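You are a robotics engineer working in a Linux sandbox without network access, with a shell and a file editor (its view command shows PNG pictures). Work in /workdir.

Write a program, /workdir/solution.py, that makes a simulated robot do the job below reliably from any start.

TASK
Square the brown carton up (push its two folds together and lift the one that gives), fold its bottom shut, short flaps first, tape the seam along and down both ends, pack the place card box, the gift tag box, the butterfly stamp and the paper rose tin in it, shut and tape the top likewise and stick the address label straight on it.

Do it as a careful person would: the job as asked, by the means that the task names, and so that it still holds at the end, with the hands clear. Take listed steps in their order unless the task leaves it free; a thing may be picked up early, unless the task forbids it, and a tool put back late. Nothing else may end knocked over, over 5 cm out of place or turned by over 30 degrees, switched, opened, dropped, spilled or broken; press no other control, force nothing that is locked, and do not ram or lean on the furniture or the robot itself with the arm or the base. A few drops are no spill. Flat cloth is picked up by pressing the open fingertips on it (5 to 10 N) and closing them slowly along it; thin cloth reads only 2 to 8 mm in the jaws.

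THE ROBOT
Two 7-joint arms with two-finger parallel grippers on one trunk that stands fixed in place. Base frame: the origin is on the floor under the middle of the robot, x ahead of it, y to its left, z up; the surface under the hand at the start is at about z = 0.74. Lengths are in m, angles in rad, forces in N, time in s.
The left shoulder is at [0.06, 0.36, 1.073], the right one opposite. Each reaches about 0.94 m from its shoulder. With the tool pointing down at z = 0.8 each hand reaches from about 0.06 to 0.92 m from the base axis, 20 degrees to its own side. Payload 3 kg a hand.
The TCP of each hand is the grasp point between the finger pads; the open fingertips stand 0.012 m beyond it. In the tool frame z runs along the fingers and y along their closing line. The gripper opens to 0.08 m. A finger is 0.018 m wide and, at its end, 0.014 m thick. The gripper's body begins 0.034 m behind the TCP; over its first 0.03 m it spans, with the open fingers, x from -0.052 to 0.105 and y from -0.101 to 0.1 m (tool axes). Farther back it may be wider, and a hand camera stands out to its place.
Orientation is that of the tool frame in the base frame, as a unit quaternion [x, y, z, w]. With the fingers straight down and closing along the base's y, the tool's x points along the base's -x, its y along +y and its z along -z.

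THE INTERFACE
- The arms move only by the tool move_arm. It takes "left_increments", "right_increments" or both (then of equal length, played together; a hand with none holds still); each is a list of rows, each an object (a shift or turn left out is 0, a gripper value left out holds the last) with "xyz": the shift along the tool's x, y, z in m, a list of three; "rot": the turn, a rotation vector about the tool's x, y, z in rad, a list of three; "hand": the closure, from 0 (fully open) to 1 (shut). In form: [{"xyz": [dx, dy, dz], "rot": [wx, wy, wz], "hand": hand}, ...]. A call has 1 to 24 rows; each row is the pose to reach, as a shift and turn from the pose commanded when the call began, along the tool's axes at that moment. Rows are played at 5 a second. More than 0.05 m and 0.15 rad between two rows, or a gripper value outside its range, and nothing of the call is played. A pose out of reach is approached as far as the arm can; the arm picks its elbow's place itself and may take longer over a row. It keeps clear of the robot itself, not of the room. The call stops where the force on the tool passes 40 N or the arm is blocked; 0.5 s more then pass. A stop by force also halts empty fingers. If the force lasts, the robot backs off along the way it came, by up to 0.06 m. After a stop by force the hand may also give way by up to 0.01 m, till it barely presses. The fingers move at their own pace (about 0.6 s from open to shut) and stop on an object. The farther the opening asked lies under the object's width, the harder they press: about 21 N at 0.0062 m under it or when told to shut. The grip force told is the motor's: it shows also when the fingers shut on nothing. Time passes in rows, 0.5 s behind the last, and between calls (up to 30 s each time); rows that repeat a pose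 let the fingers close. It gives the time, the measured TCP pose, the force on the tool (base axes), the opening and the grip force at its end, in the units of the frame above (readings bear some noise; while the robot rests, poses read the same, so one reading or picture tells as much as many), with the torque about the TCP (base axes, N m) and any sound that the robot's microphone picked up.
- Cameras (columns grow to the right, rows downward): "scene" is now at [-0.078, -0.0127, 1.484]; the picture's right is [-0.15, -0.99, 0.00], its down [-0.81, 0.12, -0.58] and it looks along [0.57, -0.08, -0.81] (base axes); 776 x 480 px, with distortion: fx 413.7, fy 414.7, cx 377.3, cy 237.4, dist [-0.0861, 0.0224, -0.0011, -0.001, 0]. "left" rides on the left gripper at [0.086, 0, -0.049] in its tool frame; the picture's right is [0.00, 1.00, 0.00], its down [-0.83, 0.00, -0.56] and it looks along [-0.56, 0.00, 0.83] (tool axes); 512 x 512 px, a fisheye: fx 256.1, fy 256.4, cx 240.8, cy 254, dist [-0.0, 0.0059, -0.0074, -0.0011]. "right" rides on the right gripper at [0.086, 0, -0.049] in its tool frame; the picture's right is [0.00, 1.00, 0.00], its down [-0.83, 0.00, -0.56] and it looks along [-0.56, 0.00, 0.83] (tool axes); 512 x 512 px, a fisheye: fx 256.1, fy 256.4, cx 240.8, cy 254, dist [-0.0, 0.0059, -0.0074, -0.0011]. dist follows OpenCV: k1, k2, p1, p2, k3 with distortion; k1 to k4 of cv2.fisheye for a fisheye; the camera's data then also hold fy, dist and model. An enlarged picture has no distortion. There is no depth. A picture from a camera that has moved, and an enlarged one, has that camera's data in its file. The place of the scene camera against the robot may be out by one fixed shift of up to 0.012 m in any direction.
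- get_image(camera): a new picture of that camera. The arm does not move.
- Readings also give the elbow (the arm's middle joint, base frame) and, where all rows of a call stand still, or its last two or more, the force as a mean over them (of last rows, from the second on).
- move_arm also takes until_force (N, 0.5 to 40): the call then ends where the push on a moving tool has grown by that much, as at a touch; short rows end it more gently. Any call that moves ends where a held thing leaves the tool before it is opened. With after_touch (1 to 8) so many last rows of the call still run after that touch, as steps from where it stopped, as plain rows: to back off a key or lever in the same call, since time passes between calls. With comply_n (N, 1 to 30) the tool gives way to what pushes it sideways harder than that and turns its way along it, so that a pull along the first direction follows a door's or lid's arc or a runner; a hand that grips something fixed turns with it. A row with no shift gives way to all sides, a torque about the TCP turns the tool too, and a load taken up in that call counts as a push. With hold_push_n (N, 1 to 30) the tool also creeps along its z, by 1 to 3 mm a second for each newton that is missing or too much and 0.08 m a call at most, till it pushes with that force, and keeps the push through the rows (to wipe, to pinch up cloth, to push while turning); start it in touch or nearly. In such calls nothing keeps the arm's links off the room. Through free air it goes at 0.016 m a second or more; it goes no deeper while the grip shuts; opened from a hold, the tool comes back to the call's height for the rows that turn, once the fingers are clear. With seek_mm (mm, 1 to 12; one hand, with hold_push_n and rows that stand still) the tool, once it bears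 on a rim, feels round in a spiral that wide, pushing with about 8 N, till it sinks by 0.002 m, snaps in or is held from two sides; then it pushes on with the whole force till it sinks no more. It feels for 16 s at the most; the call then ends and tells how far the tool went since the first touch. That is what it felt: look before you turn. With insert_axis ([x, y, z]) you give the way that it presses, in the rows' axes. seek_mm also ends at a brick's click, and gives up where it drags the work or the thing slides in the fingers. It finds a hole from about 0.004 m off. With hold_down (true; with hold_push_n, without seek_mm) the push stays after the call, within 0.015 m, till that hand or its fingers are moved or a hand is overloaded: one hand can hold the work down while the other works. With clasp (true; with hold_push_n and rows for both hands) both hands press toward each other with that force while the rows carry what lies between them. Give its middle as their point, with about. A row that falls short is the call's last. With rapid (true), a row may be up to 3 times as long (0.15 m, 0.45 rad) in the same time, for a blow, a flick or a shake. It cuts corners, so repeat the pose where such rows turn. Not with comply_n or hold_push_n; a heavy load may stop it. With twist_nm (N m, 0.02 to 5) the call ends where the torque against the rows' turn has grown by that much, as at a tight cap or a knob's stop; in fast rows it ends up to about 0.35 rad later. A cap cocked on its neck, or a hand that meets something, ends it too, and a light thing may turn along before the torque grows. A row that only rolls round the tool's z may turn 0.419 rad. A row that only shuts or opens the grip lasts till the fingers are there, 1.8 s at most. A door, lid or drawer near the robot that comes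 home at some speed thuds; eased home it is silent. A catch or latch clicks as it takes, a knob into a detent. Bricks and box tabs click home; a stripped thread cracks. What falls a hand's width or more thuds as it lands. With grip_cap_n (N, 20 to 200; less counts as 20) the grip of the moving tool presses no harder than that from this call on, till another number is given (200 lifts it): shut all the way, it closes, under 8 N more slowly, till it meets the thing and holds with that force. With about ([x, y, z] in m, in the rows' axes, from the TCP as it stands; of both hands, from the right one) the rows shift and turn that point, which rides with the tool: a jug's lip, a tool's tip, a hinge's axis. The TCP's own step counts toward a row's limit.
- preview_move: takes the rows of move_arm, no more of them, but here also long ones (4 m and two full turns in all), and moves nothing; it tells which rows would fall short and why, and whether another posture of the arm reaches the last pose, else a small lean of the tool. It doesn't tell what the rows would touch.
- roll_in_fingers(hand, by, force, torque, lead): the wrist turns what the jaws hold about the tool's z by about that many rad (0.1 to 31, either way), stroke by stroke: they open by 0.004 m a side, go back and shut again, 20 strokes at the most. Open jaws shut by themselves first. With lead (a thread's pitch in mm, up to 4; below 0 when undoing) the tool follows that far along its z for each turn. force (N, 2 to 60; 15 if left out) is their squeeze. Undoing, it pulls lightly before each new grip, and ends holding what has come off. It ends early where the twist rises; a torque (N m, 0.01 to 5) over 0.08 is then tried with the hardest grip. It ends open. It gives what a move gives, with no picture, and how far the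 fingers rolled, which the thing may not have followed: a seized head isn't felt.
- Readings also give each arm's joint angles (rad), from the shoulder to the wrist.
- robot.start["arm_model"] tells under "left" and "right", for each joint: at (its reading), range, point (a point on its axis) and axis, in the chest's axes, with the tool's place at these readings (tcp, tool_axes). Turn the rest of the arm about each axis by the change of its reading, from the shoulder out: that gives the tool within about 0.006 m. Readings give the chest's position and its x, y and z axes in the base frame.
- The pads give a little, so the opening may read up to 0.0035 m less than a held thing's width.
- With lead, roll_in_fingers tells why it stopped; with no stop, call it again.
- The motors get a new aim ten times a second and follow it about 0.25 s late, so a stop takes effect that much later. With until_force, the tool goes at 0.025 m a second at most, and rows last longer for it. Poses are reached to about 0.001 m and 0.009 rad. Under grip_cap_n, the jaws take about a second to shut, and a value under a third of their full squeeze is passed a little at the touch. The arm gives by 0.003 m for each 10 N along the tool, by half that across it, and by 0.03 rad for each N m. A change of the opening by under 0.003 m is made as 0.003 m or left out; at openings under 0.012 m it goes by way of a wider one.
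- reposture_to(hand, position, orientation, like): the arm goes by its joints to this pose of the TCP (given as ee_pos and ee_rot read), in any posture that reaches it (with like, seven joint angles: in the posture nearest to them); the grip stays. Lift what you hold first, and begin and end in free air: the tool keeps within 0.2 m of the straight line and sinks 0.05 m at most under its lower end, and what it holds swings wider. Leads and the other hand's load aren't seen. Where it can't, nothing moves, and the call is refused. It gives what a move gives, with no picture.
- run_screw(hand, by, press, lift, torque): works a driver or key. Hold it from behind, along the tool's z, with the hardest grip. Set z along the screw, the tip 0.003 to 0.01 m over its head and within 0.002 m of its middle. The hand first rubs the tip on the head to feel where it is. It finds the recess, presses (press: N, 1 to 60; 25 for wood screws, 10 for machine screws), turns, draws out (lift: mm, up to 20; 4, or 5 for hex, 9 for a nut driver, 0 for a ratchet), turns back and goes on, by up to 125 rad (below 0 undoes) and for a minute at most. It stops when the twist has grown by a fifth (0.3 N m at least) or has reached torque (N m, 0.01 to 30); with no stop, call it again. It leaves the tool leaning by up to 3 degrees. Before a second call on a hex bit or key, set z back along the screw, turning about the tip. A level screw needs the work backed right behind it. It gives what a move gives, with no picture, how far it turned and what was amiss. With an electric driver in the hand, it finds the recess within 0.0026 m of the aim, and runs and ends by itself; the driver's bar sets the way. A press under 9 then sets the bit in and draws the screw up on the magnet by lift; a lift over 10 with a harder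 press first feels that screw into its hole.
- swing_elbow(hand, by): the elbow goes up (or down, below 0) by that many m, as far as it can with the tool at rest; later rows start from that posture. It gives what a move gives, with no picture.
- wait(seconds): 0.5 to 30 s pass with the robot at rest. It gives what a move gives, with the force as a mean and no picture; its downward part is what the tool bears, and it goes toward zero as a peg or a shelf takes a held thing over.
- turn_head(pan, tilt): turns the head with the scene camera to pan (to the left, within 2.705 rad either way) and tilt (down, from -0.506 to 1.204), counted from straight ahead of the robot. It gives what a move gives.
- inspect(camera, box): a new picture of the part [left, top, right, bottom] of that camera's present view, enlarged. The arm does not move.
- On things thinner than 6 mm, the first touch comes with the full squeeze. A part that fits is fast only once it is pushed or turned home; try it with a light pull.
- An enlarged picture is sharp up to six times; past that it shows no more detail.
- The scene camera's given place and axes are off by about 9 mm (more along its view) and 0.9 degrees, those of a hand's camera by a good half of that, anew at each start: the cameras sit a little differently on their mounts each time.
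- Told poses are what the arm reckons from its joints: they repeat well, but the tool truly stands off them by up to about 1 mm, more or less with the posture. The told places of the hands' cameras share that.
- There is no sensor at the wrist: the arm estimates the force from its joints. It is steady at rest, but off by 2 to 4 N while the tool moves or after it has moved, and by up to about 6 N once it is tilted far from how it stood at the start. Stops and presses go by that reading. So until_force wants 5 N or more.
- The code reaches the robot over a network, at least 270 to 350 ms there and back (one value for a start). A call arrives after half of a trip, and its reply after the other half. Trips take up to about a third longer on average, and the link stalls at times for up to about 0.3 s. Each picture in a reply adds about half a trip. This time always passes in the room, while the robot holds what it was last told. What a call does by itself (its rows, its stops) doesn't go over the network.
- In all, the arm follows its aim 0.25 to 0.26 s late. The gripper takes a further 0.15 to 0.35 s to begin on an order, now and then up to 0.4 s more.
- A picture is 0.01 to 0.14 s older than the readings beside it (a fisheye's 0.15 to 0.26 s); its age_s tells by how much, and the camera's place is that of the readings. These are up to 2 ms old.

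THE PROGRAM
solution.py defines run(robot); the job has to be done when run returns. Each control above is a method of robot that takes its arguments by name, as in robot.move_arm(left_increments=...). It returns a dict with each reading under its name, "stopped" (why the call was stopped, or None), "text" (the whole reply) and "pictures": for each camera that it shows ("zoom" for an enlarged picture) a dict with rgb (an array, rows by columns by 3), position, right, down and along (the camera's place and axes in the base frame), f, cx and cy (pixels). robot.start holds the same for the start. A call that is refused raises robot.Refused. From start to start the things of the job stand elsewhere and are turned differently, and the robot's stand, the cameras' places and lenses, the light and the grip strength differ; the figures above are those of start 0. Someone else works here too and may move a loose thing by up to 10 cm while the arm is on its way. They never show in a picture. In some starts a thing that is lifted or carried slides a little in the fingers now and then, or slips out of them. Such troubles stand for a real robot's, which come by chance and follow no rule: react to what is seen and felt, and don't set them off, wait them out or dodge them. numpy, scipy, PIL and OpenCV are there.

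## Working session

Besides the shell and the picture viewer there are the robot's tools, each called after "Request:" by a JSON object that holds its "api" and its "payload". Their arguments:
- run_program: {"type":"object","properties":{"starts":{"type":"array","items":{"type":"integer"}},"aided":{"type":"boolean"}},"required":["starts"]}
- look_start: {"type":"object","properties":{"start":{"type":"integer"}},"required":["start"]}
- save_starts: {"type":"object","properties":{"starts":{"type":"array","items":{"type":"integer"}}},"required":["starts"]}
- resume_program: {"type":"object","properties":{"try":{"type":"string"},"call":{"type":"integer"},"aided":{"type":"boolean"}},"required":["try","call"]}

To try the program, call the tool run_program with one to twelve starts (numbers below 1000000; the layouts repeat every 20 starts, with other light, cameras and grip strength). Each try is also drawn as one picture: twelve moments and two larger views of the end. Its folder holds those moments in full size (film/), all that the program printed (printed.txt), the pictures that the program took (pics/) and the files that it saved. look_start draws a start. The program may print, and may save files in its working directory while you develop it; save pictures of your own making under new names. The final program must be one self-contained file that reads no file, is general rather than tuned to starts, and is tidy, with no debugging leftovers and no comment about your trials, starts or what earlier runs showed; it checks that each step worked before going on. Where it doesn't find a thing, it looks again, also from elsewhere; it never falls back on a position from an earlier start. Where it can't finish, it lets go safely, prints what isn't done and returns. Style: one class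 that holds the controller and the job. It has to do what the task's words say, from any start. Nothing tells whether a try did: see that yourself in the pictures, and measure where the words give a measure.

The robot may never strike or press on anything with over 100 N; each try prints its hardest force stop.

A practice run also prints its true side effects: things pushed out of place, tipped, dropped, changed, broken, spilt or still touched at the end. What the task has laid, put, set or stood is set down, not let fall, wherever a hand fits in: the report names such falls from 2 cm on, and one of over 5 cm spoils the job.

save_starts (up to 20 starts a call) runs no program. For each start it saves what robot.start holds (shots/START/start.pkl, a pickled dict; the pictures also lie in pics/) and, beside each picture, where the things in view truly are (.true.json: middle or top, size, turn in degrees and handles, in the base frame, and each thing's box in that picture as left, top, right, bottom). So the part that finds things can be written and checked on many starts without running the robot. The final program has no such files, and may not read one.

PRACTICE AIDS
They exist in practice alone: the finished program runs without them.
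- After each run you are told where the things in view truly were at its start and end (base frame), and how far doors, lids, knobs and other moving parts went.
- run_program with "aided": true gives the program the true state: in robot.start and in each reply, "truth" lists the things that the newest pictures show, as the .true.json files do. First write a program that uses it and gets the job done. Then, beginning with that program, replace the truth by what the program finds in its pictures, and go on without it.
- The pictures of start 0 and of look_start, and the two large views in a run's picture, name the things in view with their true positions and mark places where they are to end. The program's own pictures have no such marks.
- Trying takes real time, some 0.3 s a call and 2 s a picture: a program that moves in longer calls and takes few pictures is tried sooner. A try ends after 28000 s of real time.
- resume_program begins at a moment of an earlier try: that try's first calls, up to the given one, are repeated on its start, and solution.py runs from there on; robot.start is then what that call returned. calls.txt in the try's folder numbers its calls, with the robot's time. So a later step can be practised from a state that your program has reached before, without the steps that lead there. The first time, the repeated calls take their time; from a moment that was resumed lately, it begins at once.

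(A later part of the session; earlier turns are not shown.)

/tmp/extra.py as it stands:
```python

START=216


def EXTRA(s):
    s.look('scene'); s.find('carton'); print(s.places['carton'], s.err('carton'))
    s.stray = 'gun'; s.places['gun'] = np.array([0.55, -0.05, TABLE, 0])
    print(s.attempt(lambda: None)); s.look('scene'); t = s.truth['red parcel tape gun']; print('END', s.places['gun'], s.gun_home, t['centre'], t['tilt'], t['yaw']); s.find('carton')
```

```bash
cd /workdir; cat src/90_run*; cat tools/build.py
```

```text
    # ------------------------------------------------------------------ the job

    def steps(self):
        """What is to be done, each step with its actions. An action that fails can be begun again."""
        return [('find the things', self.survey),
                ('square the carton up', self.make_room, self.square_up),
                ('stand it bottom up', self.stand_up),
                ('fold the bottom shut', lambda: self.fold_flaps(BOTTOM_UP, 0)),
                ('tape the bottom', *self.taping(BOTTOM_UP)),
                ('turn the carton over', self.lay_down, self.set_upright),
                ('spread the top flaps', self.spread_flaps),
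                *((f'pack the {name}', lambda name=name: self.pack(name)) for name in GOODS),
                ('fold the top shut', lambda: self.fold_flaps(UPRIGHT, SPREAD)),
                ('tape the top', *self.taping(UPRIGHT), self.tidy_gun),
                ('stick the label on', self.lay_label, self.smooth_label)]

    def let_go(self):
        """Puts back what the hands carry, lets go of all else and takes them away."""
        for hand in SIDE:
            name = self.held.get(hand)
            if name == 'gun':
                self.shift([hand], 0.06 * Z - 0.06 * heading(self.places['carton'][3] + 90), pace=0.01)
                self.put_gun_down()
            elif name == 'wedged gun':
                self.ground_gun()
            elif name in GOODS:
                self.put_back(name)
            elif name != 'flaps':
                gap = 0 if name == 'label' else min(self.gap(hand) + 0.015, 0.08)
                self.shift([hand], 0.02 * Z, pace=0.005, gap=gap, roughly=True)
        if self.held.get('left') == 'flaps':
            self.release_flaps()
        self.rest()

    def put_label_back(self, hand):
        place = within(self.places['feeder'], (0.02, 0, 0, 0))
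        self.make_way(hand)
        self.hover(place, self.laying(hand)[0], 0.02, None)
        self.play(place, *self.laying(hand), pace=0.005)
        self.release_label(hand, place)
        self.rest()

    def attempt(self, action):
        self.jams = []
        for _ in range(3):
            try:
                if self.stray:
                    self.find_stray()
                action()
                return True
            except RuntimeError as trouble:
                if not self.recover(trouble):
                    break
        return False

    def recover(self, trouble):
        print(f'Trouble: {trouble}.')
        for _ in range(3):
            try:
                self.let_go()
                return True
            except RuntimeError as error:
                print(f'Trouble in letting go: {error}.')
        return False

    def run(self):
        steps = self.steps()
        while steps and all(self.attempt(action) for action in steps[0][1:]):
            steps.pop(0)
        for hand in [hand for hand, name in self.held.items() if name == 'label']:
            self.attempt(lambda: self.put_label_back(hand))
        print('Not done: ' + ', '.join(step[0] for step in steps) + '.' if steps else 'The job is done.')


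def run(robot):
    CartonPacker(robot).run()
"""build.py final | build.py FIRST LAST [-v names] [-r run] [-x extra.py]"""
import sys,glob,base64,pickle,zlib
src=''.join(open(f).read() for f in sorted(glob.glob('/workdir/src/*.py'))); a=sys.argv[1:]
if a[0]!='final':
    opt=lambda k: a[a.index(k)+1] if k in a else None
    first,last=int(a[0]),int(a[1]); saved=None
    if opt('-r'):
        d=glob.glob('/workdir/runs/%s*'%opt('-r'))[0]; f=glob.glob(d+'/**/state_%s.pkl'%(opt('-s') or first),recursive=True)[0]; st=pickle.load(open(f,'rb'))
        import numpy as np
        st[0].setdefault('arms',pickle.load(open(d+'/joints.pkl','rb'))[1] if glob.glob(d+'/joints.pkl') else pickle.load(open('/workdir/shots/0/start.pkl','rb'))['arm_model'])
        if st[0].get('scene'): st[0]['scene']['rgb']=np.zeros((*st[0]['scene']['rgb'].shape[:2],0),np.uint8)
        saved=base64.b64encode(pickle.dumps(st)).decode(); print('resume',d.split('/')[-1],'call',st[1])
    src+='\nFIRST,LAST,VERBOSE,SAVED=%r\n'%((first,last,(opt('-v') or '').split(','),saved),)+open('/workdir/dev/harness.py').read()
    src+=open(opt('-x')).read() if opt('-x') else '\ndef EXTRA(s): pass\n'
open('/workdir/solution.py','w').write(src); compile(src,'solution.py','exec')
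```

```bash
cd /workdir; cat dev/harness.py; cat src/10_move.py; cat src/50_tape.py
```

```text
# ======================= practice harness =======================
import pickle, base64, traceback, sys
np.set_printoptions(precision=3, suppress=True, linewidth=200)
import builtins
LOG = open('log.txt', 'w', buffering=1)
def print(*a, **k): builtins.print(*a, file=LOG, **k)


class Dev(CartonPacker):
    calls = 0
    elbow = 0
    last = None
    truth = {}
    rel = {}

    def prepare(self, hand, pose, steps, **k):
        self.leeways = []; n = Dev.calls; super().prepare(hand, pose, steps, **k)
        now = np.array([self.state[hand + '_joint angles']]); a = self.leeways[0]; fr = [f.name for f in traceback.extract_stack() if f.name not in ('hover', 'approach', 'prepare', 'grasp', 'grasp_gun')][-1]
        b = self.strain(hand, now, self.aim[hand], [{hand: pose}, *steps])[0] if Dev.calls > n else a
        if b > 1.0 or 'P' in VERBOSE and Dev.calls > n: print('  #%d STRAIN' % Dev.calls, fr, hand, '%.2f -> %.2f (best %.2f)' % (a, b, min(self.leeways[:2])), now[0].round(1))

    def strain(self, *a):
        r = super().strain(*a); self.leeways.append(r.min(initial=9)); return r

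    def call(self, control, **k):
        Dev.calls += 1
        before = {h: (list(self.state[h + '_joint angles']), self.aim[h][0].copy(), self.aim[h][1].as_quat()) for h in SIDE}; t0 = self.state['time_s']
        r = super().call(control, **k)
        self.note(control, k, before, t0, r)
        for t in r.get('truth') or []:
            self.truth[t['name']] = t
        for h, n in self.held.items():
            m = {'gun': 'red parcel tape gun', 'label': 'address label'}.get(n, n)
            if n != 'label' and any(t['name'] == m for t in r.get('truth') or []) and control != 'get_image' and control != 'inspect':
                t = self.truth[m]; p, R = self.pose(h)
                rel = np.r_[R.inv().apply(np.array(t['centre']) - p), R.inv().apply(np.array(t['handles'][0]) - p) if n == 'gun' else []] * 1e3
                old = Dev.rel.get(h)
                if old is None or old[0] != n or np.abs(rel - old[1]).max() > 2.5:
                    print('  #%d INHAND' % Dev.calls, n, np.round(rel), 'tilt', t['tilt'], 'gap %.4f' % self.gap(h), traceback.extract_stack()[-4].name); Dev.rel[h] = (n, rel)
        for h in SIDE:
            if h not in self.held: Dev.rel.pop(h, None)
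        if 'right_elbow' in r and r['right_elbow'][1] < (self.wall or -0.72) + 0.04 and r['right_elbow'][1] < Dev.elbow - 0.005:
            Dev.elbow = r['right_elbow'][1]; print('  #%d ELBOW' % Dev.calls, np.round(r['right_elbow'], 3), [f.name + ':%d' % f.lineno for f in traceback.extract_stack()[-6:-2]])
        if control == 'preview_move' and 'every row' not in r['text']: print('  #%d PREVIEW' % Dev.calls, list(k), [f.name for f in traceback.extract_stack()[-6:-3]], r['text'][22:160].replace('\n', ' '))
        if r.get('stopped') and 'set_down' not in [f.name for f in traceback.extract_stack()]: print('  #%d STOP' % Dev.calls, r['stopped'][:120], [f.name for f in traceback.extract_stack()[-5:-1]])
        if VERBOSE and control in ('move_arm', 'reposture_to'):
            fr = [f for f in traceback.extract_stack() if f.name not in ('call', 'move', 'play', 'shift', 'grip', 'rise', 'press', 'repose', 'hover', 'rest', 'roll', 'fold')][-1]
            if fr.name in VERBOSE and not (self.last == (fr.lineno, tuple(np.round(self.force('right') / 3))) and fr.name == 'stroke') and not any(f.name in ('rest', 'hover') for f in traceback.extract_stack()):
                print('  #%d %s:%d' % (Dev.calls, fr.name, fr.lineno), *[h[0] + str(np.round(self.force(h), 1)) + ' %.3f' % self.gap(h) for h in SIDE if h + '_increments' in k or k.get('hand') == h], self.folds() if 'F' in VERBOSE else '', self.gun() if 'G' in VERBOSE and self.held.get('right') == 'gun' else '', *([np.round(self.state[h + '_joint angles'], 1) for h in SIDE if h + '_increments' in k or k.get('hand') == h] if 'Q' in VERBOSE else []))
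            self.last = (fr.lineno, tuple(np.round(self.force('right') / 3)))
        return r

    jlog = []

    def note(self, control, k, before, t0, r):
        if control in ('move_arm', 'reposture_to', 'preview_move', 'swing_elbow'):
            Dev.jlog.append(dict(n=Dev.calls, control=control, k=k, before=before, dt=self.state['time_s'] - t0, stopped=r.get('stopped'), text=r.get('text', '')[:300] if control == 'preview_move' else '',
                                 after={h: (list(self.state[h + '_joint angles']), *[np.array(self.state[h + e]) for e in ('_ee_pos', '_ee_rot', '_elbow', '_force')]) for h in SIDE},
                                 stack=[f.name for f in traceback.extract_stack()[-10:-2]]))

    def repose(self, hand, pose, like):
        before = {h: (list(self.state[h + '_joint angles']), self.aim[h][0].copy(), self.aim[h][1].as_quat()) for h in SIDE}; t0 = self.state['time_s']
        Dev.calls += 1; rp = self.robot; me = self
        class Spy:
            Refused = rp.Refused
            def reposture_to(s, **k):
                try: return rp.reposture_to(**k)
                except rp.Refused as e: me.why = str(e); raise
        self.robot = Spy()
        try: ok = super().repose(hand, pose, like)
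        finally: self.robot = rp
        self.note('reposture_to', dict(hand=hand, like=list(like), ok=ok), before, t0, {})
        fr = [f.name for f in traceback.extract_stack()]
        if not ok: print('  #%d repose' % Dev.calls, hand, fr[-4:-2], np.round(like, 1), self.why[:110])
        return ok

    def folds(self):
        return ' '.join(sorted(''.join(w[0] for w in n.split()[2:]) + '%d' % t['now'] for n, t in self.truth.items() if n.startswith('brown carton') and 'now' in t and abs(t['now']) >= 1 and 'left wall' not in n and 'back wall' not in n))

    def gun(self):
        t = self.truth['red parcel tape gun']; p, R = self.pose('right'); h = np.array(t['handles'][0]); d = R.inv().apply(np.array(t['centre']) - h)
        beta = np.degrees(np.arctan2(d[2], d[0])); q = turn(Y, beta).apply(R.inv().apply(p - h))
        return 'gun beta %.1f side %.1f a %.1f b %.1f c %.1f' % (beta, d[1] * 1e3, q[0] * 1e3, q[1] * 1e3, -q[2] * 1e3)

    def true_place(self, n):
        if n == 'tipped gun':
            t = self.truth['red parcel tape gun']; h = np.array(t['handles'][0]); d = np.array(t['centre']) - h; th = np.arctan2(d[2], np.hypot(*d[:2])) + 0.178; yaw = np.degrees(np.arctan2(d[1], d[0]))
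            return np.array([*(h + (0.1268 * np.cos(th) + 0.026 * np.sin(th)) * heading(yaw))[:2], 0.74, yaw])
        m = {'flat carton': 'brown carton', 'carton': 'brown carton', 'gun': 'red parcel tape gun', 'upturned gun': 'red parcel tape gun', 'label': 'address label', 'laid label': 'address label', 'feeder': 'address label', 'board': 'order board', 'leaflet': 'carton leaflet'}.get(n, n)
        if m not in self.truth: return None
        t = self.truth[m]; c = np.array(t['centre']); y = t['yaw']
        if 'gun' in n: c = np.array(t['handles'][0])
        if n in ('flat carton', 'label', 'laid label', 'feeder', 'leaflet', 'carton') or 'box' in n: y += 90
        if n == 'leaflet': c = c - heading(y) * 0.0965
        if n == 'carton' and 'brown carton back wall' in self.truth:
            c = (c + self.truth['brown carton back wall']['centre']) / 2
        return np.r_[c, y]

    def err(self, n):
        t = self.true_place(n)
        if t is None: return ''
        e = self.places[n] - t
        return '%s %.1f %.1f %.1f' % (n[:6], e[0] * 1e3, e[1] * 1e3, 0 if 'tin' in n else wrap(e[3], 90 if 'stamp' in n or n == 'carton' else 180))

    def fit(self, *a, **k):
        r = super().fit(*a, **k); self.scores = getattr(self, 'scores', []) + [r[1]]; return r

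    def see(self, name, picture, *a, **k):
        old = self.places[name]; self.scores = []; ok = super().see(name, picture, *a, **k)
        if 'S' in VERBOSE or name == 'laid label' or (not ok and name != 'label'): print('  #%d see' % Dev.calls, name, ok, 'score %.2f' % max(self.scores), 'moved', np.round((self.places[name] - old)[[0, 1, 3]] * (1e3, 1e3, 1), 1), 'err', self.err(name))
        elif apart(self.places[name], old) > 0.025 and 'survey' not in [f.name for f in traceback.extract_stack()]: print('  #%d MOVED' % Dev.calls, name, np.round((self.places[name] - old)[[0, 1, 3]] * (1e3, 1e3, 1), 1), 'err', self.err(name), [f.name for f in traceback.extract_stack()[-5:-1]])
        return ok

    def taped(self, top):
        ok = super().taped(top); print('  #%d taped' % Dev.calls, ok, self.err('carton')); return ok

    def recover(self, trouble):
        print('TROUBLE at call', Dev.calls, 't %.0f' % self.state['time_s'], [f.name + ':%d' % f.lineno for f in traceback.extract_tb(trouble.__traceback__)[1:]])
        for h in SIDE: print('TROUBLE', h, self.pose(h)[0], self.force(h), np.round(self.state[h + '_joint angles'], 2))
        self.look('scene'); Dev.calls += 0
        return super().recover(trouble)

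    def look(self, camera, near=None):
        p = super().look(camera, near)
        if traceback.extract_stack()[-2].name in ('peel_label', 'fallen_gun', 'lay_label'):
            pickle.dump((p, dict(self.places), dict(self.truth), self.pose('right'), self.pose('left')), open('look_%s_%d.pkl' % (traceback.extract_stack()[-2].name, Dev.calls), 'wb'))
        return p

    def dump(self, tag):
        pickle.dump(({k: v for k, v in self.__dict__.items() if k not in ('robot', 'state', 'aim')}, Dev.calls, self.truth), open('state_%s.pkl' % tag, 'wb'))


def run(robot):
    if 'arm_model' not in robot.start: robot.start['arm_model'] = pickle.loads(base64.b64decode(SAVED))[0]['arms']
    s = Dev(robot)
    if SAVED:
        d, Dev.calls, Dev.truth = pickle.loads(base64.b64decode(SAVED)); s.wall = -0.8; s.__dict__.update(d)
    try:
        for k, (what, *actions) in list(enumerate(s.steps()))[FIRST:LAST]:
            if not all(s.attempt(a) for a in actions): raise RuntimeError('gave up: ' + what)
            if s.scene is not None: s.scene = {**s.scene, 'rgb': np.broadcast_to(np.uint8(0), s.scene['rgb'].shape)}
            s.dump(k + 1); Dev.elbow = 0
            print('== %d %s: call %d t %.0f' % (k + 1, what, Dev.calls, s.state['time_s']), s.places.get('carton', ''), s.folds() if 'carton' in s.places else '', s.err('carton') if 'carton' in s.places else 'wall %.2f' % s.wall)
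            if 'pack' in what: print('   ', *['%s %s' % (n[:5], np.round(np.r_[turn(Z, -s.places['carton'][3]).apply(s.truth[n]['centre'] - s.places['carton'][:3]) * 1e3, s.truth[n]['yaw'] or 0, s.truth[n].get('tilt', 0)])) for n in GOODS if n not in s.places])
        if LAST > 13:
            s.look('scene', s.places['carton']); t = s.truth['address label']; f = s.truth['brown carton front top flap']; w = s.truth['brown carton']['yaw']
            print('LABEL off', np.round(turn(Z, -w).apply(np.array(t['centre']) - f['centre']) * 1e3), 'yaw', wrap(t['yaw'] - w - 90, 180), t['foot_top_z'])
        EXTRA(s)
    except Exception:
        print('FAILED at call', Dev.calls, repr(sys.exc_info()[1]), [f.name + ':%d' % f.lineno for f in traceback.extract_tb(sys.exc_info()[2])[1:]])
        for h in SIDE: print(h, s.pose(h)[0], s.force(h), np.round(s.state[h + '_joint angles'], 2))
        s.look('scene')
    pickle.dump((Dev.jlog, robot.start.get('arm_model')), open('joints.pkl', 'wb'))
    import resource; print('PEAK MB', resource.getrusage(resource.RUSAGE_SELF).ru_maxrss // 1024, 'cpu', round(resource.getrusage(resource.RUSAGE_SELF).ru_utime))
class CartonPacker:
    def __init__(self, robot):
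        self.robot = robot
        self.state = dict(robot.start)
        self.arms = robot.start['arm_model']
        self.aim = {hand: self.pose(hand) for hand in SIDE}
        self.places = {}
        self.whites = {}
        self.mounts = {camera: (np.zeros(3), Rotation.identity()) for camera in ('scene', *SIDE)}
        self.opened = False  # whether the flat carton has been bent open
        self.shapes = []  # those that the carton may have by now
        self.outsets = {hand: self.joints(hand) for hand in SIDE}  # the postures in which the last steps began
        self.jams = []  # outsets from which a hand fell short in the present action
        self.held = {}  # what each hand carries or holds down
        self.stray = None  # what has slipped out of a hand and is not found yet
        self.scene = None
        self.wall = None  # the y at which the table ends at the wall on the right
        self.gun_home = self.gun_left = None  # where the gun belongs, and where the hand last left it
        self.lowering = None  # the steps that lay the gun down when it hangs from the hand

    # ------------------------------------------------------------------ moving

    def call(self, control, **arguments):
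        try:
            reply = getattr(self.robot, control)(**arguments)
        except self.robot.Refused as refusal:
            raise RuntimeError(f'{control} was refused: {refusal}') from refusal
        self.state.update(reply)
        return reply

    def pose(self, hand):
        return np.array(self.state[f'{hand}_ee_pos']), Rotation.from_quat(self.state[f'{hand}_ee_rot'])

    def force(self, hand):
        return np.array(self.state[f'{hand}_force'])

    def gap(self, hand):
        return self.state[f'{hand}_finger_gap']

    def joints(self, hand):
        return np.array([self.state[f'{hand}_joint angles']])

    def arrived(self, hand):
        """Whether the hand is at its aim, allowing for how far the arm gives under load."""
        (point, attitude), (aim, aimed) = self.pose(hand), self.aim[hand]
        return (np.linalg.norm(point - aim) < 0.006 + np.linalg.norm(self.force(hand)) / 2200
                and (attitude.inv() * aimed).magnitude() < 0.08)

    def increments(self, hands, steps, **closure):
        """Steps as the robot takes them: from the present aim and along the tool's axes."""
        rows = {}
        for hand in hands:
            origin, back = self.aim[hand][0], self.aim[hand][1].inv()
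            rows[f'{hand}_increments'] = [
                {'xyz': back.apply(step[hand][0] - origin).tolist(), 'rot': (back * step[hand][1]).as_rotvec().tolist(),
                 **closure} for step in steps if hand in step]
        return rows

    def move(self, *steps, pace=0.045, gap=None, dwell=0, roughly=False, **options):
        """Goes through the steps in straight lines, pace m a row.

        Returns False if until_force ended it or if, going roughly, a hand fell short."""
        hands = [hand for hand in SIDE if any(hand in step for step in steps)]
        rows = rows_through({hand: self.aim[hand] for hand in hands}, steps, pace)
        rows += rows[-1:] * dwell
        closure = {} if gap is None else {'hand': 1 - gap / 0.08}
        for first in range(0, len(rows), 24):
            batch = rows[first:first + 24]
            stopped = self.call('move_arm', **self.increments(hands, batch, **closure), **options)['stopped'] or ''
            self.aim.update(batch[-1])
            short = [hand for hand in hands if not self.arrived(hand)]
< truncated lines 228-415 >
...       (hand,), opening, before = step, width + spare, backed(step, 0.04)
        if not self.sight(name, step, 0.09, opening, onward):
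            return False
        place = self.places[name]
        self.play(place, before)
        if (self.play(place, step, pace=0.005, until_force=14)
                and self.see(name, self.look(hand), shown=0.7) and apart(self.places[name], place) < tolerance):
            self.places[name] = place
            self.grip(hand, 0)
            if abs(self.gap(hand) - width) < 0.006:
                return True
            self.grip(hand, opening)
        self.play(place, before, pace=0.01)
        return False

    def grippable(self, name, grasp, opening, carton):
        """Whether the hand has room for a grasp on a thing. If not, it drags the thing by its top to where it has."""
        (hand,), place, (foot, top) = grasp, self.places[name], DRAGGED[name]
        things = {*self.around_carton(), carton} - {name, self.stray, 'board'}
        places = self.grid(place, np.arange(-18, 19) * 0.007, np.arange(-18, 19) * 0.007, 0)
        room, way = self.room_to_grip(grasp, opening, places, things), apart(places, place)
        if room[way.argmin()] > -0.001:
            return True
        level = self.on_board(places) if place[2] > TABLE else self.room_to_slide(foot, place, places, ['board'])
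        room = np.min([room, level, self.room_to_slide(foot, place, places, things),
                       self.room(np.array([(*top[:2], -0.01, 0.02)]), places, ['table edge'])], axis=0)
        self.drag(name, hand, self.roomiest(places, room, 0.1 * way + self.cramp([grasp], places, 0.3) / 4), things)
        return False

    def drag(self, name, hand, goal, things):
        """Drags a thing to a place with the shut fingertips on its top, the hand turned clear of other things."""
        def merit(yaw, tilt):
            step = self.on_top(hand, top, yaw - place[3], tilt)
            room = min(*self.room(self.swept([step]), ends, things), 0.012,
                       *self.clearance(self.swept([step]), ends[:1], place, higher))
            return room - np.hypot(yaw / 4, tilt) / 8000 - self.cramp([step], ends, 0.28).max() / 4, yaw, tilt

        place, (_, top, *higher) = self.places[name], DRAGGED[name]
        ends = np.array([place, goal])
        _, yaw, tilt = max(merit(yaw, tilt) for yaw in range(-180, 180, 20) for tilt in (-55, -40, -20, 0, 20, 35))
        step = self.on_top(hand, top, yaw - place[3], tilt)
        if self.sight(name, step, 0.09, 0, [placed(goal, step)], slack=2):
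            self.play(self.places[name], shifted(step, 0.006 * Z), pace=0.005, until_force=10)
            self.press(hand, -Z, 10, 0.025)
            self.shift([hand], (goal - self.places[name])[:3], pace=0.005)
            self.places[name] = np.append(goal[:3], self.places[name][3])
            self.shift([hand], 0.03 * Z, pace=0.01)

    def gun_stand(self, steps, *others, home=None, work=np.zeros((0, 4))):
        """The nearest place for the gun, or the one nearest to home, with room for steps on it and for other work."""
        gun, things = self.places['gun'], {*self.around_carton(), *others} - {'gun'}
        places = self.grid(gun, np.arange(-26, 27) * 0.005, np.arange(-16, 17) * 0.005, np.arange(-2, 3) * 6)
        way = apart(places, gun)
        room = np.min([self.room_to_slide(GUN_FOOT, gun, places, things), self.room(self.swept(steps), places, things),
                       self.room(self.swept([self.on_handle()]), places, things) + (way == 0),
                       self.room(self.beads(disc(0, 0, 0.02, 0)), places, ['table edge']),
                       self.room_left('gun', places, work)], axis=0)
        strain = 0.05 * way + self.cramp(steps, places, GUN_SPAN) / 4
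        merit = np.minimum(room, 0.012) - (strain if home is None else apart(places, home) / 5)
        return gun if merit[way.argmin()] > merit.max() - 0.004 else places[merit.argmax()]

    def grasp_gun(self, step, onward):
        gripped = self.grasp('gun', step, HANDLE, onward)
        if gripped and apart(self.places['gun'], self.gun_left) > 0.025:
            self.gun_home = self.places['gun']  # someone else has put it there
        return gripped

    def slide_gun(self, choose):
        """Slides the gun over the table to the place that choose gives, unless it is there."""
        for _ in range(6):
            goal, step = choose(), self.on_handle()
            if apart(goal, self.places['gun']) == 0:
                return
            if self.grasp_gun(step, [placed(goal, step)]):
                self.play(goal, step, pace=0.006)
                self.grip('right', 2 * HANDLE)
                self.places['gun'] = self.gun_left = goal
                self.shift(['right'], 0.03 * Z)
                return
        raise RuntimeError('the gun could not be moved')

    def over_gun(self, place, other):
        """The lowest step over the gun's place from which it can swing to another step and meet nothing."""
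        (point, attitude), things = self.at_gun(*GUN_HELD)['right'], self.around_carton() - {'gun'}
        corners = np.vstack([block(*part[:4], z, count=3)[:, :3] for part in BULK['gun'] for z in (0, part[4])])
        balls = np.vstack([self.beads(attitude.inv().apply(corners - point)), HAND])
        for height in (0.12, 0.16, 0.2, 0.24):
            step = placed(place, {'right': (point + height * Z, attitude)})
            way = [{'right': blend(step['right'], other['right'], share)} for share in np.linspace(0, 1, 11)]
            if self.room(self.swept(way, balls), np.zeros((1, 4)), things)[0] > 0.025:
                break
        return step

    def take_gun(self, goal):
        """Picks the gun up and carries it to a step."""
        step = self.at_gun(*GUN_HELD)
        for _ in range(6):
            self.slide_gun(lambda: self.gun_stand([step], 'site', 'carton'))
            if self.grasp_gun(step, [self.over_gun(self.places['gun'], goal), goal]):
                self.held['right'], self.gun_left = 'gun', self.places['gun']
                self.shift(['right'], 0.04 * Z, pace=0.008)
                return self.move(self.over_gun(self.places['gun'], goal), goal)
        raise RuntimeError('the gun could not be gripped')

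    def put_gun_down(self):
        place, step = self.gun_left, self.at_gun(*GUN_HELD)
        if self.lowering:
            self.carry('right', *self.lowering[:2])
            self.move(*self.lowering[2:], pace=0.012)
        else:
            self.carry('right', self.over_gun(place, self.aim), placed(place, shifted(step, 0.05 * Z)))
            self.play(place, shifted(step, -0.002 * Z), pace=0.0025, until_force=14)
        del self.held['right']
        self.places['gun'], self.lowering = place, None
        self.grip('right', 2 * HANDLE)
        self.move(backed({'right': self.aim['right']}, 0.06), pace=0.02)

    def ground_gun(self):
        """Lowers a gun that sits too badly in the fingers to be carried onto the table beside the carton."""
        self.shift(['right'], (0.05, -0.03, 0), pace=0.005, until_force=12)
        self.shift(['right'], (TABLE + 0.11 - self.aim['right'][0][2]) * Z, pace=0.005, until_force=12)
        self.lose('right', 'gun')
        self.grip('right', 0.08)
        self.move(backed({'right': self.aim['right']}, 0.06), pace=0.02, roughly=True)

    def topple_gun(self):
        """Pulls a gun that stands on its roll over: onto its plate, unless there is more room on the other side."""
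        place, things = self.places['tipped gun'], {*self.around_carton(), 'carton'} - {'gun'}
        lies = self.beads(block(-0.05, 0.12, -0.05, 0.05, 0.03))
        side = max((-1, 1), key=lambda side: side / -50 + min(
            self.room(lies, within(place, (0, side * 0.08, 0, 0))[None], [*things, 'table edge'])[0], 0))
        self.drag('tipped gun', 'right', within(place, (0, side * 0.07, 0, 0)), things)
        self.rest()

    def right_gun(self, name):
        """Leaves the fallen gun if it lies well near its stand; else slides it there, or lifts it if it has to."""
        place, stand, things = self.places[name], self.gun_left, {*self.around_carton(), 'carton'} - {'gun'}
        free = abs(place[3] - stand[3]) < 70 and self.room_to_slide(GUN_FOOT, place, stand[None], things)[0] > 0
        if name == 'gun' and apart(place, stand) < 0.06:
            self.gun_left = place
        elif name == 'gun' and free:
            self.gun_left = place
            self.slide_gun(lambda: stand)
            self.rest()
        else:
            self.retrieve_gun(name)

    def retrieve_gun(self, name):
        """Lifts the fallen gun by its butt, so that it hangs nose down, and lays it right side up near its stand."""
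        def plan(facing):
            step = shifted(self.at_butt(facing), -DROOP * Z * (name != 'gun'))
            laid = facing if name == 'gun' else -facing
            arc = [self.at_butt(laid, angle) for angle in range(80, -1, -8)]
            self.places['gun'] = self.gun_left
            goal = self.gun_stand(arc[::2], 'carton')
            merit = sum(min(self.room(self.swept([end]), there, things)[0], 0.01) - self.cramp([end], there, 0.3)[0]
                        for end, there in ((step, place[None]), (arc[-1], goal[None])))
            return merit, facing, step, goal, course(goal, [self.hanging(laid, 0), shifted(arc[0], 0.03 * Z), *arc])

        things = {*self.around_carton(), 'carton'} - {'gun'}
        for _ in range(5):
            place = self.places[name]
            _, facing, step, goal, lowering = max(plan(1), plan(-1))
            self.places['gun'] = self.places[name] = place
            lifted, plumb = course(place, [self.hanging(facing, HANG), self.hanging(facing, 0)])
            way = [lifted, plumb, *self.swivel(plumb, lowering[0])]
            if (self.grippable(name, step, 2 * HANDLE, 'carton')
                    and self.grasp(name, step, HANDLE, way + lowering, tolerance=0.035)):
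                self.held['right'], self.gun_left, self.lowering = 'gun', goal, lowering
                self.move(lifted, pace=0.012)
                self.move(*way[1:], pace=0.02)
                self.put_gun_down()
                self.rest()
                self.gun_left = self.find('gun')
                return
        raise RuntimeError('the fallen gun could not be gripped')

    @staticmethod
    def swivel(start, end):
        """Steps between two of the right hand, which points down, that turn it the way round that its wrist allows."""
        (point, attitude), (goal, _) = start['right'], end['right']
        first, last = (np.degrees(np.arctan2(*step['right'][1].apply(X)[1::-1])) for step in (start, end))
        angle = wrap(last - 280) - wrap(first - 280)
        return [{'right': (point + share * (goal - point), turn(Z, share * angle) * attitude)}
                for share in (0.33, 0.67)]

    def tidy_gun(self):
        """Brings the gun back to where it belongs."""
        for _ in range(2):
            if apart(self.find('gun'), self.gun_home) > 0.025:
                self.slide_gun(lambda: self.gun_stand([self.on_handle()], 'carton', home=self.gun_home))
                self.rest()

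    def hold_shut(self, mid):
        """Presses the long flaps down with the left hand, on the half of the seam that is not taped next."""
        top = mid + LID
        place = self.approach('carton', self.on_seam(top), 0.11, 0.08)
        self.play(place, self.on_seam(top + 0.06), pace=0.012)
        self.play(place, self.on_seam(top + 0.008), pace=0.005, gap=0.06)
        self.held['left'], self.shapes = 'flaps', standing(mid, 90)
        self.see('carton', self.look('scene', place), 0.03, shown=0.5)
        self.shapes = standing(mid, 42) + standing(mid, 90)

    def release_flaps(self):
        del self.held['left']
        self.shift(['left'], 0.06 * Z, pace=0.01)

    def stroke(self, top):
        """Rolls tape from the middle of the seam to its right end and on down the end wall."""
        def steps(*rows):
            return [placed(place, self.with_roller(along, top + height, lean)) for along, height, lean in rows]

        def roll(*rows, pace):
            self.move(*steps(*rows), pace=pace)

        place = self.places['carton']
        self.take_gun(shifted(*steps((0.17, 0.08, 45)), 0.07 * X))  # well in from the table's edge
        whole = steps((-0.012, 0.04, 30), (-0.012, 0, 30), (0.111, 0, 50), (0.125, 0, 80), (0.118, -0.06, 80),
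                      (0.21, 0.04, 55))
        self.prepare('right', self.aim['right'], whole, most=0.8)
        roll((-0.012, 0.04, 30), pace=0.045)
        roll((-0.012, 0.017, 30), pace=0.006)
        level = 0.017 - self.press('right', -Z, 7.5, 0.025)
        roll((0.04, level, 35), (0.08, level, 43), (0.111, level, 50), pace=0.01)
        roll((0.119, level + 0.001, 65), (0.125, level, 80), (0.129, level - 0.004, 80), (0.129, level - 0.011, 80),
             pace=0.004)
        wall = 0.129 - self.press('right', heading(place[3] + 90), 6, 0.022)
        roll((wall, level - 0.06, 80), (wall, level - 0.06, 80), (wall + 0.01, level - 0.06, 80), pace=0.005)
        roll((0.17, -0.03, 72), (0.21, 0.04, 55), pace=0.02)

    def taped(self, top):
        """Whether the tape, which is redder than the card, covers the right half of the seam and runs down the end."""
        self.hover(self.places['carton'], {'right': (np.array([0, -0.15, top]), frame(-Z, -Y))}, 0.1, 0.08)
        picture = self.look('right')
        if not self.see('carton', picture):
            return False
        rgb = cv2.GaussianBlur(picture['rgb'].astype(np.float32), (0, 0), 1) / picture['white']
        redness = np.log((rgb[..., 0] + 0.02) / (rgb[..., 1] + 0.02))
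        line = np.array([(0, -y, top) for y in np.arange(0, 0.106, 0.005)]
                        + [(0, -END, top - depth) for depth in np.arange(0.012, 0.046, 0.004)])
        tints = {x: self.sample(picture, redness, spot(self.places['carton'], line + x * X))
                 for x in (-0.042, -0.011, 0.011, 0.042)}
        lead = np.minimum(tints[-0.011] - tints[-0.042], tints[0.011] - tints[0.042])
        return median_filter(lead, 3).min() > 0.06

    def tape_half(self, mid):
        for _ in range(3):
            if self.taped(mid + LID):
                return self.leave(self.places['carton'], standing(mid, 90), 0)
            self.rest()
            self.fetch(mid)
            self.hold_shut(mid)
            self.stroke(mid + LID)
            self.put_gun_down()
            self.release_flaps()
            self.rest(['left'])
        raise RuntimeError('the tape does not hold')

    def taping(self, mid):
        """The arm can roll tape toward the right only, so the carton is turned for the second half of the seam."""
        return (lambda: self.tape_half(mid), lambda: self.turn_on(mid, 1, 100, -80),
                lambda: self.turn_on(mid, -1, 0, 0), lambda: self.tape_half(mid))
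```

```bash
cd /workdir; cat src/40_carton.py; sed -n 270,300p runs/135_start312/calls.txt | cut -c1-200; cat dev/x46.py
```

```text
    # ------------------------------------------------------------------ squaring up and turning over

    def play(self, place, *steps, **options):
        return self.move(*course(place, steps), **options)

    def hover(self, place, step, height, gap, onward=()):
        """Comes down to some way above a step, in a posture in which the arms can take it and the onward ones."""
        goal = placed(place, shifted(step, height * Z))
        aloft = max([1.05] + [TABLE + corners[:, 2].max() + 0.11 for corners in self.shapes])
        above = overhead(goal, aloft)
        self.rise(goal, aloft)
        for hand in goal:
            steps = [other for other in (goal, placed(place, step), *onward) if hand in other]
            self.prepare(hand, above[hand], [*steps, overhead(steps[-1])])
        self.move(above, above, goal, gap=gap)

    def approach(self, name, step, height, gap, onward=()):
        """Hovers over a thing and looks whether it is still there; if not, finds it anew and comes again."""
        hidden = False
        for _ in range(4):
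            place = self.places[name]
            self.hover(place, step, height, gap, onward)
            shows = self.see(name, self.look('scene', place), shown=0.5)
            if apart(self.places[name], place) < 0.014 and (shows or hidden):
                self.places[name] = place
                return place
            self.rest()
            self.places[name] = place
            hidden = apart(self.find(name), place) < 0.014
        raise RuntimeError(f'the {name} does not stay in one place')

    def squaring_place(self, things, tolerance=0.0):
        """Where the hands have most room and reach to square the carton up, and that room.

        It is the carton's own place if that nearly does."""
        place = self.places['flat carton']
        places = self.grid(place, np.arange(-10, 11) * 0.01, np.arange(-16, 17) * 0.005, np.arange(-9, 10) * 5)
        hands = self.swept(self.squaring())
        whole, walls = block(*BULK['flat carton'][0][:4], 0, count=10), block(-0.07, 0.07, -0.26, 0.11, 0, count=3)
        room = np.min([self.room(hands, places, things), self.room_to_slide(whole, place, places, things),
                       self.room(self.beads(walls), places, ['table edge'])], axis=0)
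        strain = (np.maximum(np.abs(places[:, 3] - 4) - 14, 0) / 500
                  + np.maximum(np.abs(places[:, 0] - 0.51) - 0.09, 0) / 4
                  + self.cramp([shifted(self.clasp(STAND_UP, 0, 0.03), -0.08 * Y)], places, 0.36) / 4)
        way = apart(places, place)
        merit = np.minimum(room, 0.013) - strain - 0.03 * way
        best = way.argmin() if merit[way.argmin()] > merit.max() - tolerance else merit.argmax()
        return places[best], room[best]

    def make_room(self):
        """Slides the gun aside if it is too near the carton for the one hand or too near the shoulder for the other."""
        things = self.around_carton()
        cramp = self.cramp([self.at_gun(*GUN_HELD)], self.places['gun'][None], GUN_SPAN)
        if self.squaring_place(things)[1] < 0.003 or cramp > 0.03:
            work = self.swept(course(self.squaring_place(things - {'gun'})[0], self.squaring()))
            self.slide_gun(lambda: self.gun_stand([self.at_gun(*GUN_HELD)], 'flat carton', work=work))

    def slide_flat(self, tolerance):
        """Slides the flat carton to where it is best squared up."""
        for _ in range(3):
            place, goal = self.places['flat carton'], self.squaring_place(self.around_carton(), tolerance)[0]
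            if apart(goal, place) == 0:
                return
            there = self.approach('flat carton', self.on_flat(0.0125), 0.07, 0, [placed(goal, self.on_flat(0.0085))])
            if apart(there, place) == 0:
                self.play(place, self.on_flat(0.017), pace=0.02)
                self.play(place, self.on_flat(0.0085), pace=0.003)
                self.play(goal, self.on_flat(0.0085), pace=0.005)
                self.shift(SIDE, 0.02 * Z, pace=0.01)
                self.rest()
                self.places['flat carton'], tolerance = goal, 0.008
                self.find('flat carton')

    def squeeze(self, place):
        """How hard the two hands press toward each other."""
        return (self.force('left') - self.force('right')) @ heading(place[3] + 90) / 2

    def flatten(self):
        """Presses a carton that has sprung back half open flat again, following its top round the creases."""
        steps = [shifted({'right': self.at_folds(angle, 0, 0)['right']}, (0, 0.13, 0.0037))
                 for angle in range(72, -1, -12)]
        place = self.places['flat carton']
        self.hover(place, steps[0], 0.03, 0, course(place, steps))
        if not self.play(place, *steps, pace=0.005, dwell=20, until_force=22):
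            raise RuntimeError('the carton does not go flat again')
        self.shift(['right'], 0.05 * Z, pace=0.01)
        self.rest()
        self.find('flat carton')

    def reach_folds(self, gape):
        """Brings the fingertips down beside the two folds of the flat carton, and tells its place."""
        for attempt in range(4):
            self.slide_flat(0.008 if attempt else 0.003)
            place, steps = self.places['flat carton'], self.raising(gape)
            onward = course(place, steps + self.overbending())
            if apart(self.approach('flat carton', steps[0], 0.07, 0.048, onward), place) == 0:
                self.play(place, shifted(steps[0], 0.015 * Z), pace=0.03)
                self.play(place, steps[0], pace=0.004)
                return place
        raise RuntimeError('the flat carton does not stay in one place')

    def open_folds(self, most):
        """Pushes the folds together and lifts the right one, lower each time until the fingertips catch its crease.

        most is the angle by which the carton may gape."""
        place = self.reach_folds(most)
        free = self.squeeze(place)
        for gape in np.arange(most, 1, -0.3):
            steps = self.raising(gape)
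            self.play(place, steps[1], pace=0.005)
            self.play(place, *steps[2:4], pace=0.005)
            if self.squeeze(place) - free > 7:
                self.opened = True
                self.play(place, *steps[4:6], pace=0.005)
                if self.squeeze(place) - free < 13:
                    return place
                self.play(place, *steps[4::-1], pace=0.005)
                break
            again = shifted({'right': self.raising(gape - 0.3)[0]['right']}, -0.007 * Y)
            self.play(place, shifted(again, 0.02 * Z), again, pace=0.01)
        raise RuntimeError('the right fold does not give')

    def square_up(self):
        """Opens the flat carton and bends its walls on past upright, as the card springs back."""
        if self.opened:
            self.flatten()
        place, steps = self.open_folds(10 if self.opened else 2.5), self.raising()
        self.play(place, *steps[6:8], pace=0.01)
        before, down_the_wall = self.pose('right')[0], (turn(Z, place[3]) * turn(X, -52)).apply(Y)
        self.shift(['right'], 0.004 * down_the_wall, pace=0.002)
        if (self.pose('right')[0] - before) @ down_the_wall > 0.002:
            raise RuntimeError('the fingertips have slipped off the edge of the wall')
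        self.play(place, *steps[8:], pace=0.01)
        left = {'left': steps[-1]['left']}
        self.play(place, shifted(left, (0, 0.02, 0.002)), pace=0.004, until_force=30)  # the fold drops off with a jolt
        self.play(place, shifted(left, (0, 0.04, 0.04)), shifted(left, (0, 0.1, 0.2)))
        self.play(place, *self.overbending()[:6], pace=0.01)
        self.play(place, *self.overbending()[6:], pace=0.01)
        self.shift(['right'], 0.02 * Z, pace=0.006)
        self.shift(['right'], 0.1 * Z - 0.05 * Y, roughly=True)
        self.leave(np.append(spot(place, (0, -0.08, 0)), place[3]), lying(BOTTOM_UP, 87, 83, 79, 75), 0)

    def leave(self, place, shapes, doubt=0.014):
        """Takes the hands away and looks whether the carton has the place and one of the shapes that it should."""
        self.rest()
        self.places['carton'], self.shapes = place, shapes
        if apart(self.find('carton'), place) < doubt:
            self.places['carton'] = place

    def station(self, mid, *steps):
        """The place with the most room to fold and tape the carton at, and to take these steps too."""
        top = mid + LID
        turning = [placed(np.array([0, 0, 0, yaw]), self.at_corners(diagonal, top - 0.025, 0.02))
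                   for diagonal, yaws in ((1, (0, 50, 100)), (-1, (-80, -40, 0))) for yaw in yaws]
        folding = [self.beside_long_flaps(mid + HINGE, SPREAD if mid == UPRIGHT else 0)]
        taping = [self.with_roller(0.113, top, 50), self.with_roller(0.13, top - 0.055, 80)]
        places = self.grid(np.array([0, 0, TABLE, -15]), np.arange(0.4, 0.585, 0.005), np.arange(-0.07, 0.24, 0.005), 0)
        things = self.around_carton()
        room = np.min([self.room(self.swept(turning + folding + list(steps)), places, things),
                       self.room(self.swept(taping), places, things - {'gun'}),
                       self.room(self.beads(disc(0, 0, 0.137, 0, count=48)), places, things),
                       self.room(self.beads(disc(0, 0, 0.118, 0)), places, ['table edge'])], axis=0)
        if mid == UPRIGHT:
            room = np.min([room] + [self.grasps(name, places)[1].max(0) + 0.004 for name in GOODS], axis=0)
        strain = (0.05 * np.linalg.norm(places[:, :2] - (0.51, 0.05), axis=1)
                  + (self.cramp(turning, places, 0.35) + self.cramp(steps, places, 0.25)) / 4)
        return self.roomiest(places, room, strain)

    def roll_over(self, hold, goal, shapes, angle=90, lift=0.025):
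        """Clasps the carton by its end walls, lifts it, rolls it by an angle away from the robot and sets it down."""
        def rolling(start):
            return [placed(start + (goal - start) * share, self.clasp(hold, angle * share, -0.0035, lift))
                    for share in np.linspace(0, 1, 16)]

        leaving = course(goal, [self.clasp(hold, angle, *row) for row in ((0.015, 0), (0.02, 0.06), (0.04, 0.12))])
        place = self.approach('carton', self.clasp(hold, 0, 0.03), 0.06, 0.04, rolling(self.places['carton']) + leaving)
        self.play(place, self.clasp(hold, 0, 0.02), pace=0.012)
        free = self.squeeze(place)
        self.play(place, self.clasp(hold, 0, -0.0035), pace=0.004)
        if self.squeeze(place) - free < 2.5:
            raise RuntimeError('the carton is not between the hands')
        self.move(rolling(place)[0], pace=0.008)
        self.move(*rolling(place)[1:])
        self.play(goal, self.clasp(hold, angle, -0.0035), pace=0.004)
        for step, pace in zip(leaving, (0.005, 0.03, 0.045)):
            self.move(step, pace=pace)
        self.leave(goal, shapes)

    def fetch(self, mid):
        """Slides the standing carton back if it has been moved off its site and the hands have room at its ends."""
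        hold, place, site = ((0, 0, -mid, 0), (0, HINGE), 0), self.places['carton'], self.places['site']
        hands = self.swept([self.clasp(hold, 0, 0.02)])
        if apart(place, site) > 0.025 and self.room(hands, np.array([place, site]), self.around_carton()).min() > 0:
            self.rest()
            self.roll_over(hold, site, self.shapes, 0, 0)

    def stand_up(self):
        gun = self.places['gun']
        self.places['gun'] = self.gun_stand([self.at_gun(*GUN_HELD)])
        self.places['site'] = self.station(BOTTOM_UP, self.clasp(STAND_UP, 90, 0.015), self.clasp(LAY_DOWN, 0, 0.015))
        self.places['gun'] = gun
        self.roll_over(STAND_UP, self.places['site'], standing(BOTTOM_UP, 0, True))

    def lay_down(self):
        places = self.grid(self.places['carton'], np.arange(-8, 13) * 0.01, np.arange(-8, 9) * 0.01,
                           np.arange(-2, 7) * 5)
        steps = [self.clasp(LAY_DOWN, 90, 0.015), self.clasp(SET_UPRIGHT, 0, 0.015)]
        room = np.min([self.room(self.swept(steps), places, self.around_carton()),
                       self.room(self.beads(block(-0.127, 0.053, -END, END, 0)), places, self.around_carton()),
                       self.room(self.beads(block(-0.06, 0.053, -END, END, 0)), places, ['table edge'])], axis=0)
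        strain = (0.06 * np.linalg.norm((places - (0.55, 0.05, TABLE, -5)) * (1, 0.5, 0, 0.003), axis=1)
                  + self.cramp(steps, places, 0.3) / 4)
        self.roll_over(LAY_DOWN, self.roomiest(places, room, strain), lying(LID, 87.5, 90))

    def set_upright(self):
        self.places['site'] = self.station(UPRIGHT, self.clasp(SET_UPRIGHT, 90, 0.015))
        self.roll_over(SET_UPRIGHT, self.places['site'], standing(UPRIGHT, 0, True))

    def turn_on(self, mid, diagonal, yaw, onward):
        """Turns the shut carton to a yaw at its site, between fingers that stand round two opposite corners.

        Its ends are alike, so from then on it counts as being at the onward yaw."""
        def turning(start):
            return [placed(start + (goal - start) * k / 20, self.at_corners(diagonal, height, 0.0005))
                    for k in range(21)]

        site, height = self.places['site'], mid + LID - 0.025
        goal, clear = site + (0, 0, 0, yaw), self.at_corners(diagonal, height, 0.014)
        place = self.approach('carton', clear, 0.06, 0.05, turning(self.places['carton']))
        self.play(place, clear, pace=0.02)
        self.move(turning(place)[0], pace=0.004)
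        for first in (0, 5, 10, 15):
            self.places['carton'] = place + (goal - place) * (first + 2.5) / 20
            self.move(*turning(place)[first + 1:first + 6])
        self.play(goal, clear, pace=0.004)
        self.play(goal, shifted(clear, 0.06 * Z), pace=0.02)
        self.leave(site + (0, 0, 0, onward), self.shapes, 0)

    # ------------------------------------------------------------------ the flaps

    def fold_short_flaps(self, hinge, most):
        """Bends the short flaps right down to the end walls, from where they spring back to about level."""
        steps = [self.at_short_flaps(hinge, angle, np.interp(angle, (0, 90), (0.055, 0.038)),
                                     np.clip(165 - angle, -3, 30))
                 for angle in (-14, 0, 30, 60, 90, 110, 125, 140, 150, 160, 168, most, most, 160, 140, 120, 100, 80)]
        steps.append(shifted(steps[1], 0.1 * Z))
        place = self.approach('carton', steps[0], 0.09, 0.08, course(self.places['carton'], steps))
        self.play(place, steps[0], pace=0.03)
        for part in (steps[1:8], steps[8:13], steps[13:-1]):
            self.play(place, *part, pace=0.007)
        self.play(place, steps[-1])

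    def fold_long_flaps(self, hinge, spread):
        """Folds the long flaps down from how far they lean out. Returns False if they catch on the short ones."""
        start = self.beside_long_flaps(hinge, spread)
        steps = [self.at_long_flaps(hinge, angle, np.interp(angle, (0, 90), (0.052, 0.037)), min(15 + 0.3 * angle, 30))
                 for angle in (0, 15, 30, 45, 60, 75, 90, 100)]
        away = shifted(self.at_long_flaps(hinge, -10, 0.06, 15), 0.05 * Z)
        place = self.approach('carton', start, 0.06, 0.032, course(self.places['carton'], [*steps, away]))
        free = self.play(place, start, *steps[:4], pace=0.006, until_force=18)
        if free:
            self.play(place, *steps[4:], pace=0.006)
            self.play(place, self.at_long_flaps(hinge, 30, 0.06, 24), pace=0.01)
        self.play(place, away)
        return free

    def fold_flaps(self, mid, spread):
        self.fetch(mid)
        for most in (175, 180, 184):
            self.fold_short_flaps(mid + HINGE, most)
            self.shapes = standing(mid, -spread)
            if self.fold_long_flaps(mid + HINGE, spread):
                return self.leave(self.places['carton'], standing(mid, 42))
        raise RuntimeError('the long flaps catch on the short ones')

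    def spread_flaps(self):
        """Bends the long top flaps outward, so that a hand fits in between."""
        self.fetch(UPRIGHT)
        hinge = UPRIGHT + HINGE
        start = self.at_long_flaps(hinge, 14, 0.06, 30, -1)
        bending = [self.at_long_flaps(hinge, angle, 0.06, 30 + angle / 4, -1) for angle in range(0, -91, -15)]
        easing = [self.at_long_flaps(hinge, angle, 0.06, 10, -1) for angle in (-65, -40, -15)]
        place = self.approach('carton', start, 0.08, 0.032, course(self.places['carton'], bending + easing))
        self.play(place, start, pace=0.02)
        self.play(place, *bending, pace=0.007)
        self.play(place, *easing, pace=0.01)
        self.leave(place, standing(UPRIGHT, -SPREAD, True))

270 649.0 s move_arm
271 651.2 s reposture_to
272 653.4 s move_arm
273 655.1 s move_arm
274 656.2 s move_arm
275 657.3 s move_arm
276 658.5 s move_arm
277 659.6 s move_arm
278 660.8 s move_arm
279 665.7 s move_arm
280 671.4 s move_arm
281 673.7 s move_arm
282 674.9 s move_arm
283 676.0 s move_arm
284 677.1 s move_arm
285 678.3 s move_arm
286 679.4 s move_arm
287 680.5 s move_arm
288 681.6 s move_arm
289 682.7 s move_arm
290 683.7 s move_arm
291 684.8 s move_arm
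292 686.0 s move_arm
293 688.7 s move_arm
294 690.8 s reposture_to
295 692.4 s move_arm
296 694.8 s reposture_to
297 696.6 s move_arm
298 699.0 s move_arm
299 701.3 s move_arm
300 703.1 s move_arm

def EXTRA(s):
    hand, place = 'right', s.places['label']
    steps = [s.at_label(hand, *row) for row in ((-0.054, -0.004), (-0.036, -0.004), (-0.036, 0.014))]
    s.sight('label', steps[0], 0.05, 0.032, course(place, steps)); place = s.places['label']
    s.play(place, *steps[:2], pace=0.01)
    s.play(place, steps[2], pace=0.003, gap=0.012)
    for cap in (200, 20, 200, 20):
        out = []
        for k in range(12):
            r = s.robot.move_arm(right_increments=[{'hand': 1}] * 4, grip_cap_n=cap)
            out.append('%s%.0f/%.0f' % ('STOP' if r['stopped'] else '', r['right_gripper_force'], np.linalg.norm(r['right_force'])))
            s.robot.move_arm(right_increments=[{'hand': 0.85}] * 3)
        print(cap, *out)
```

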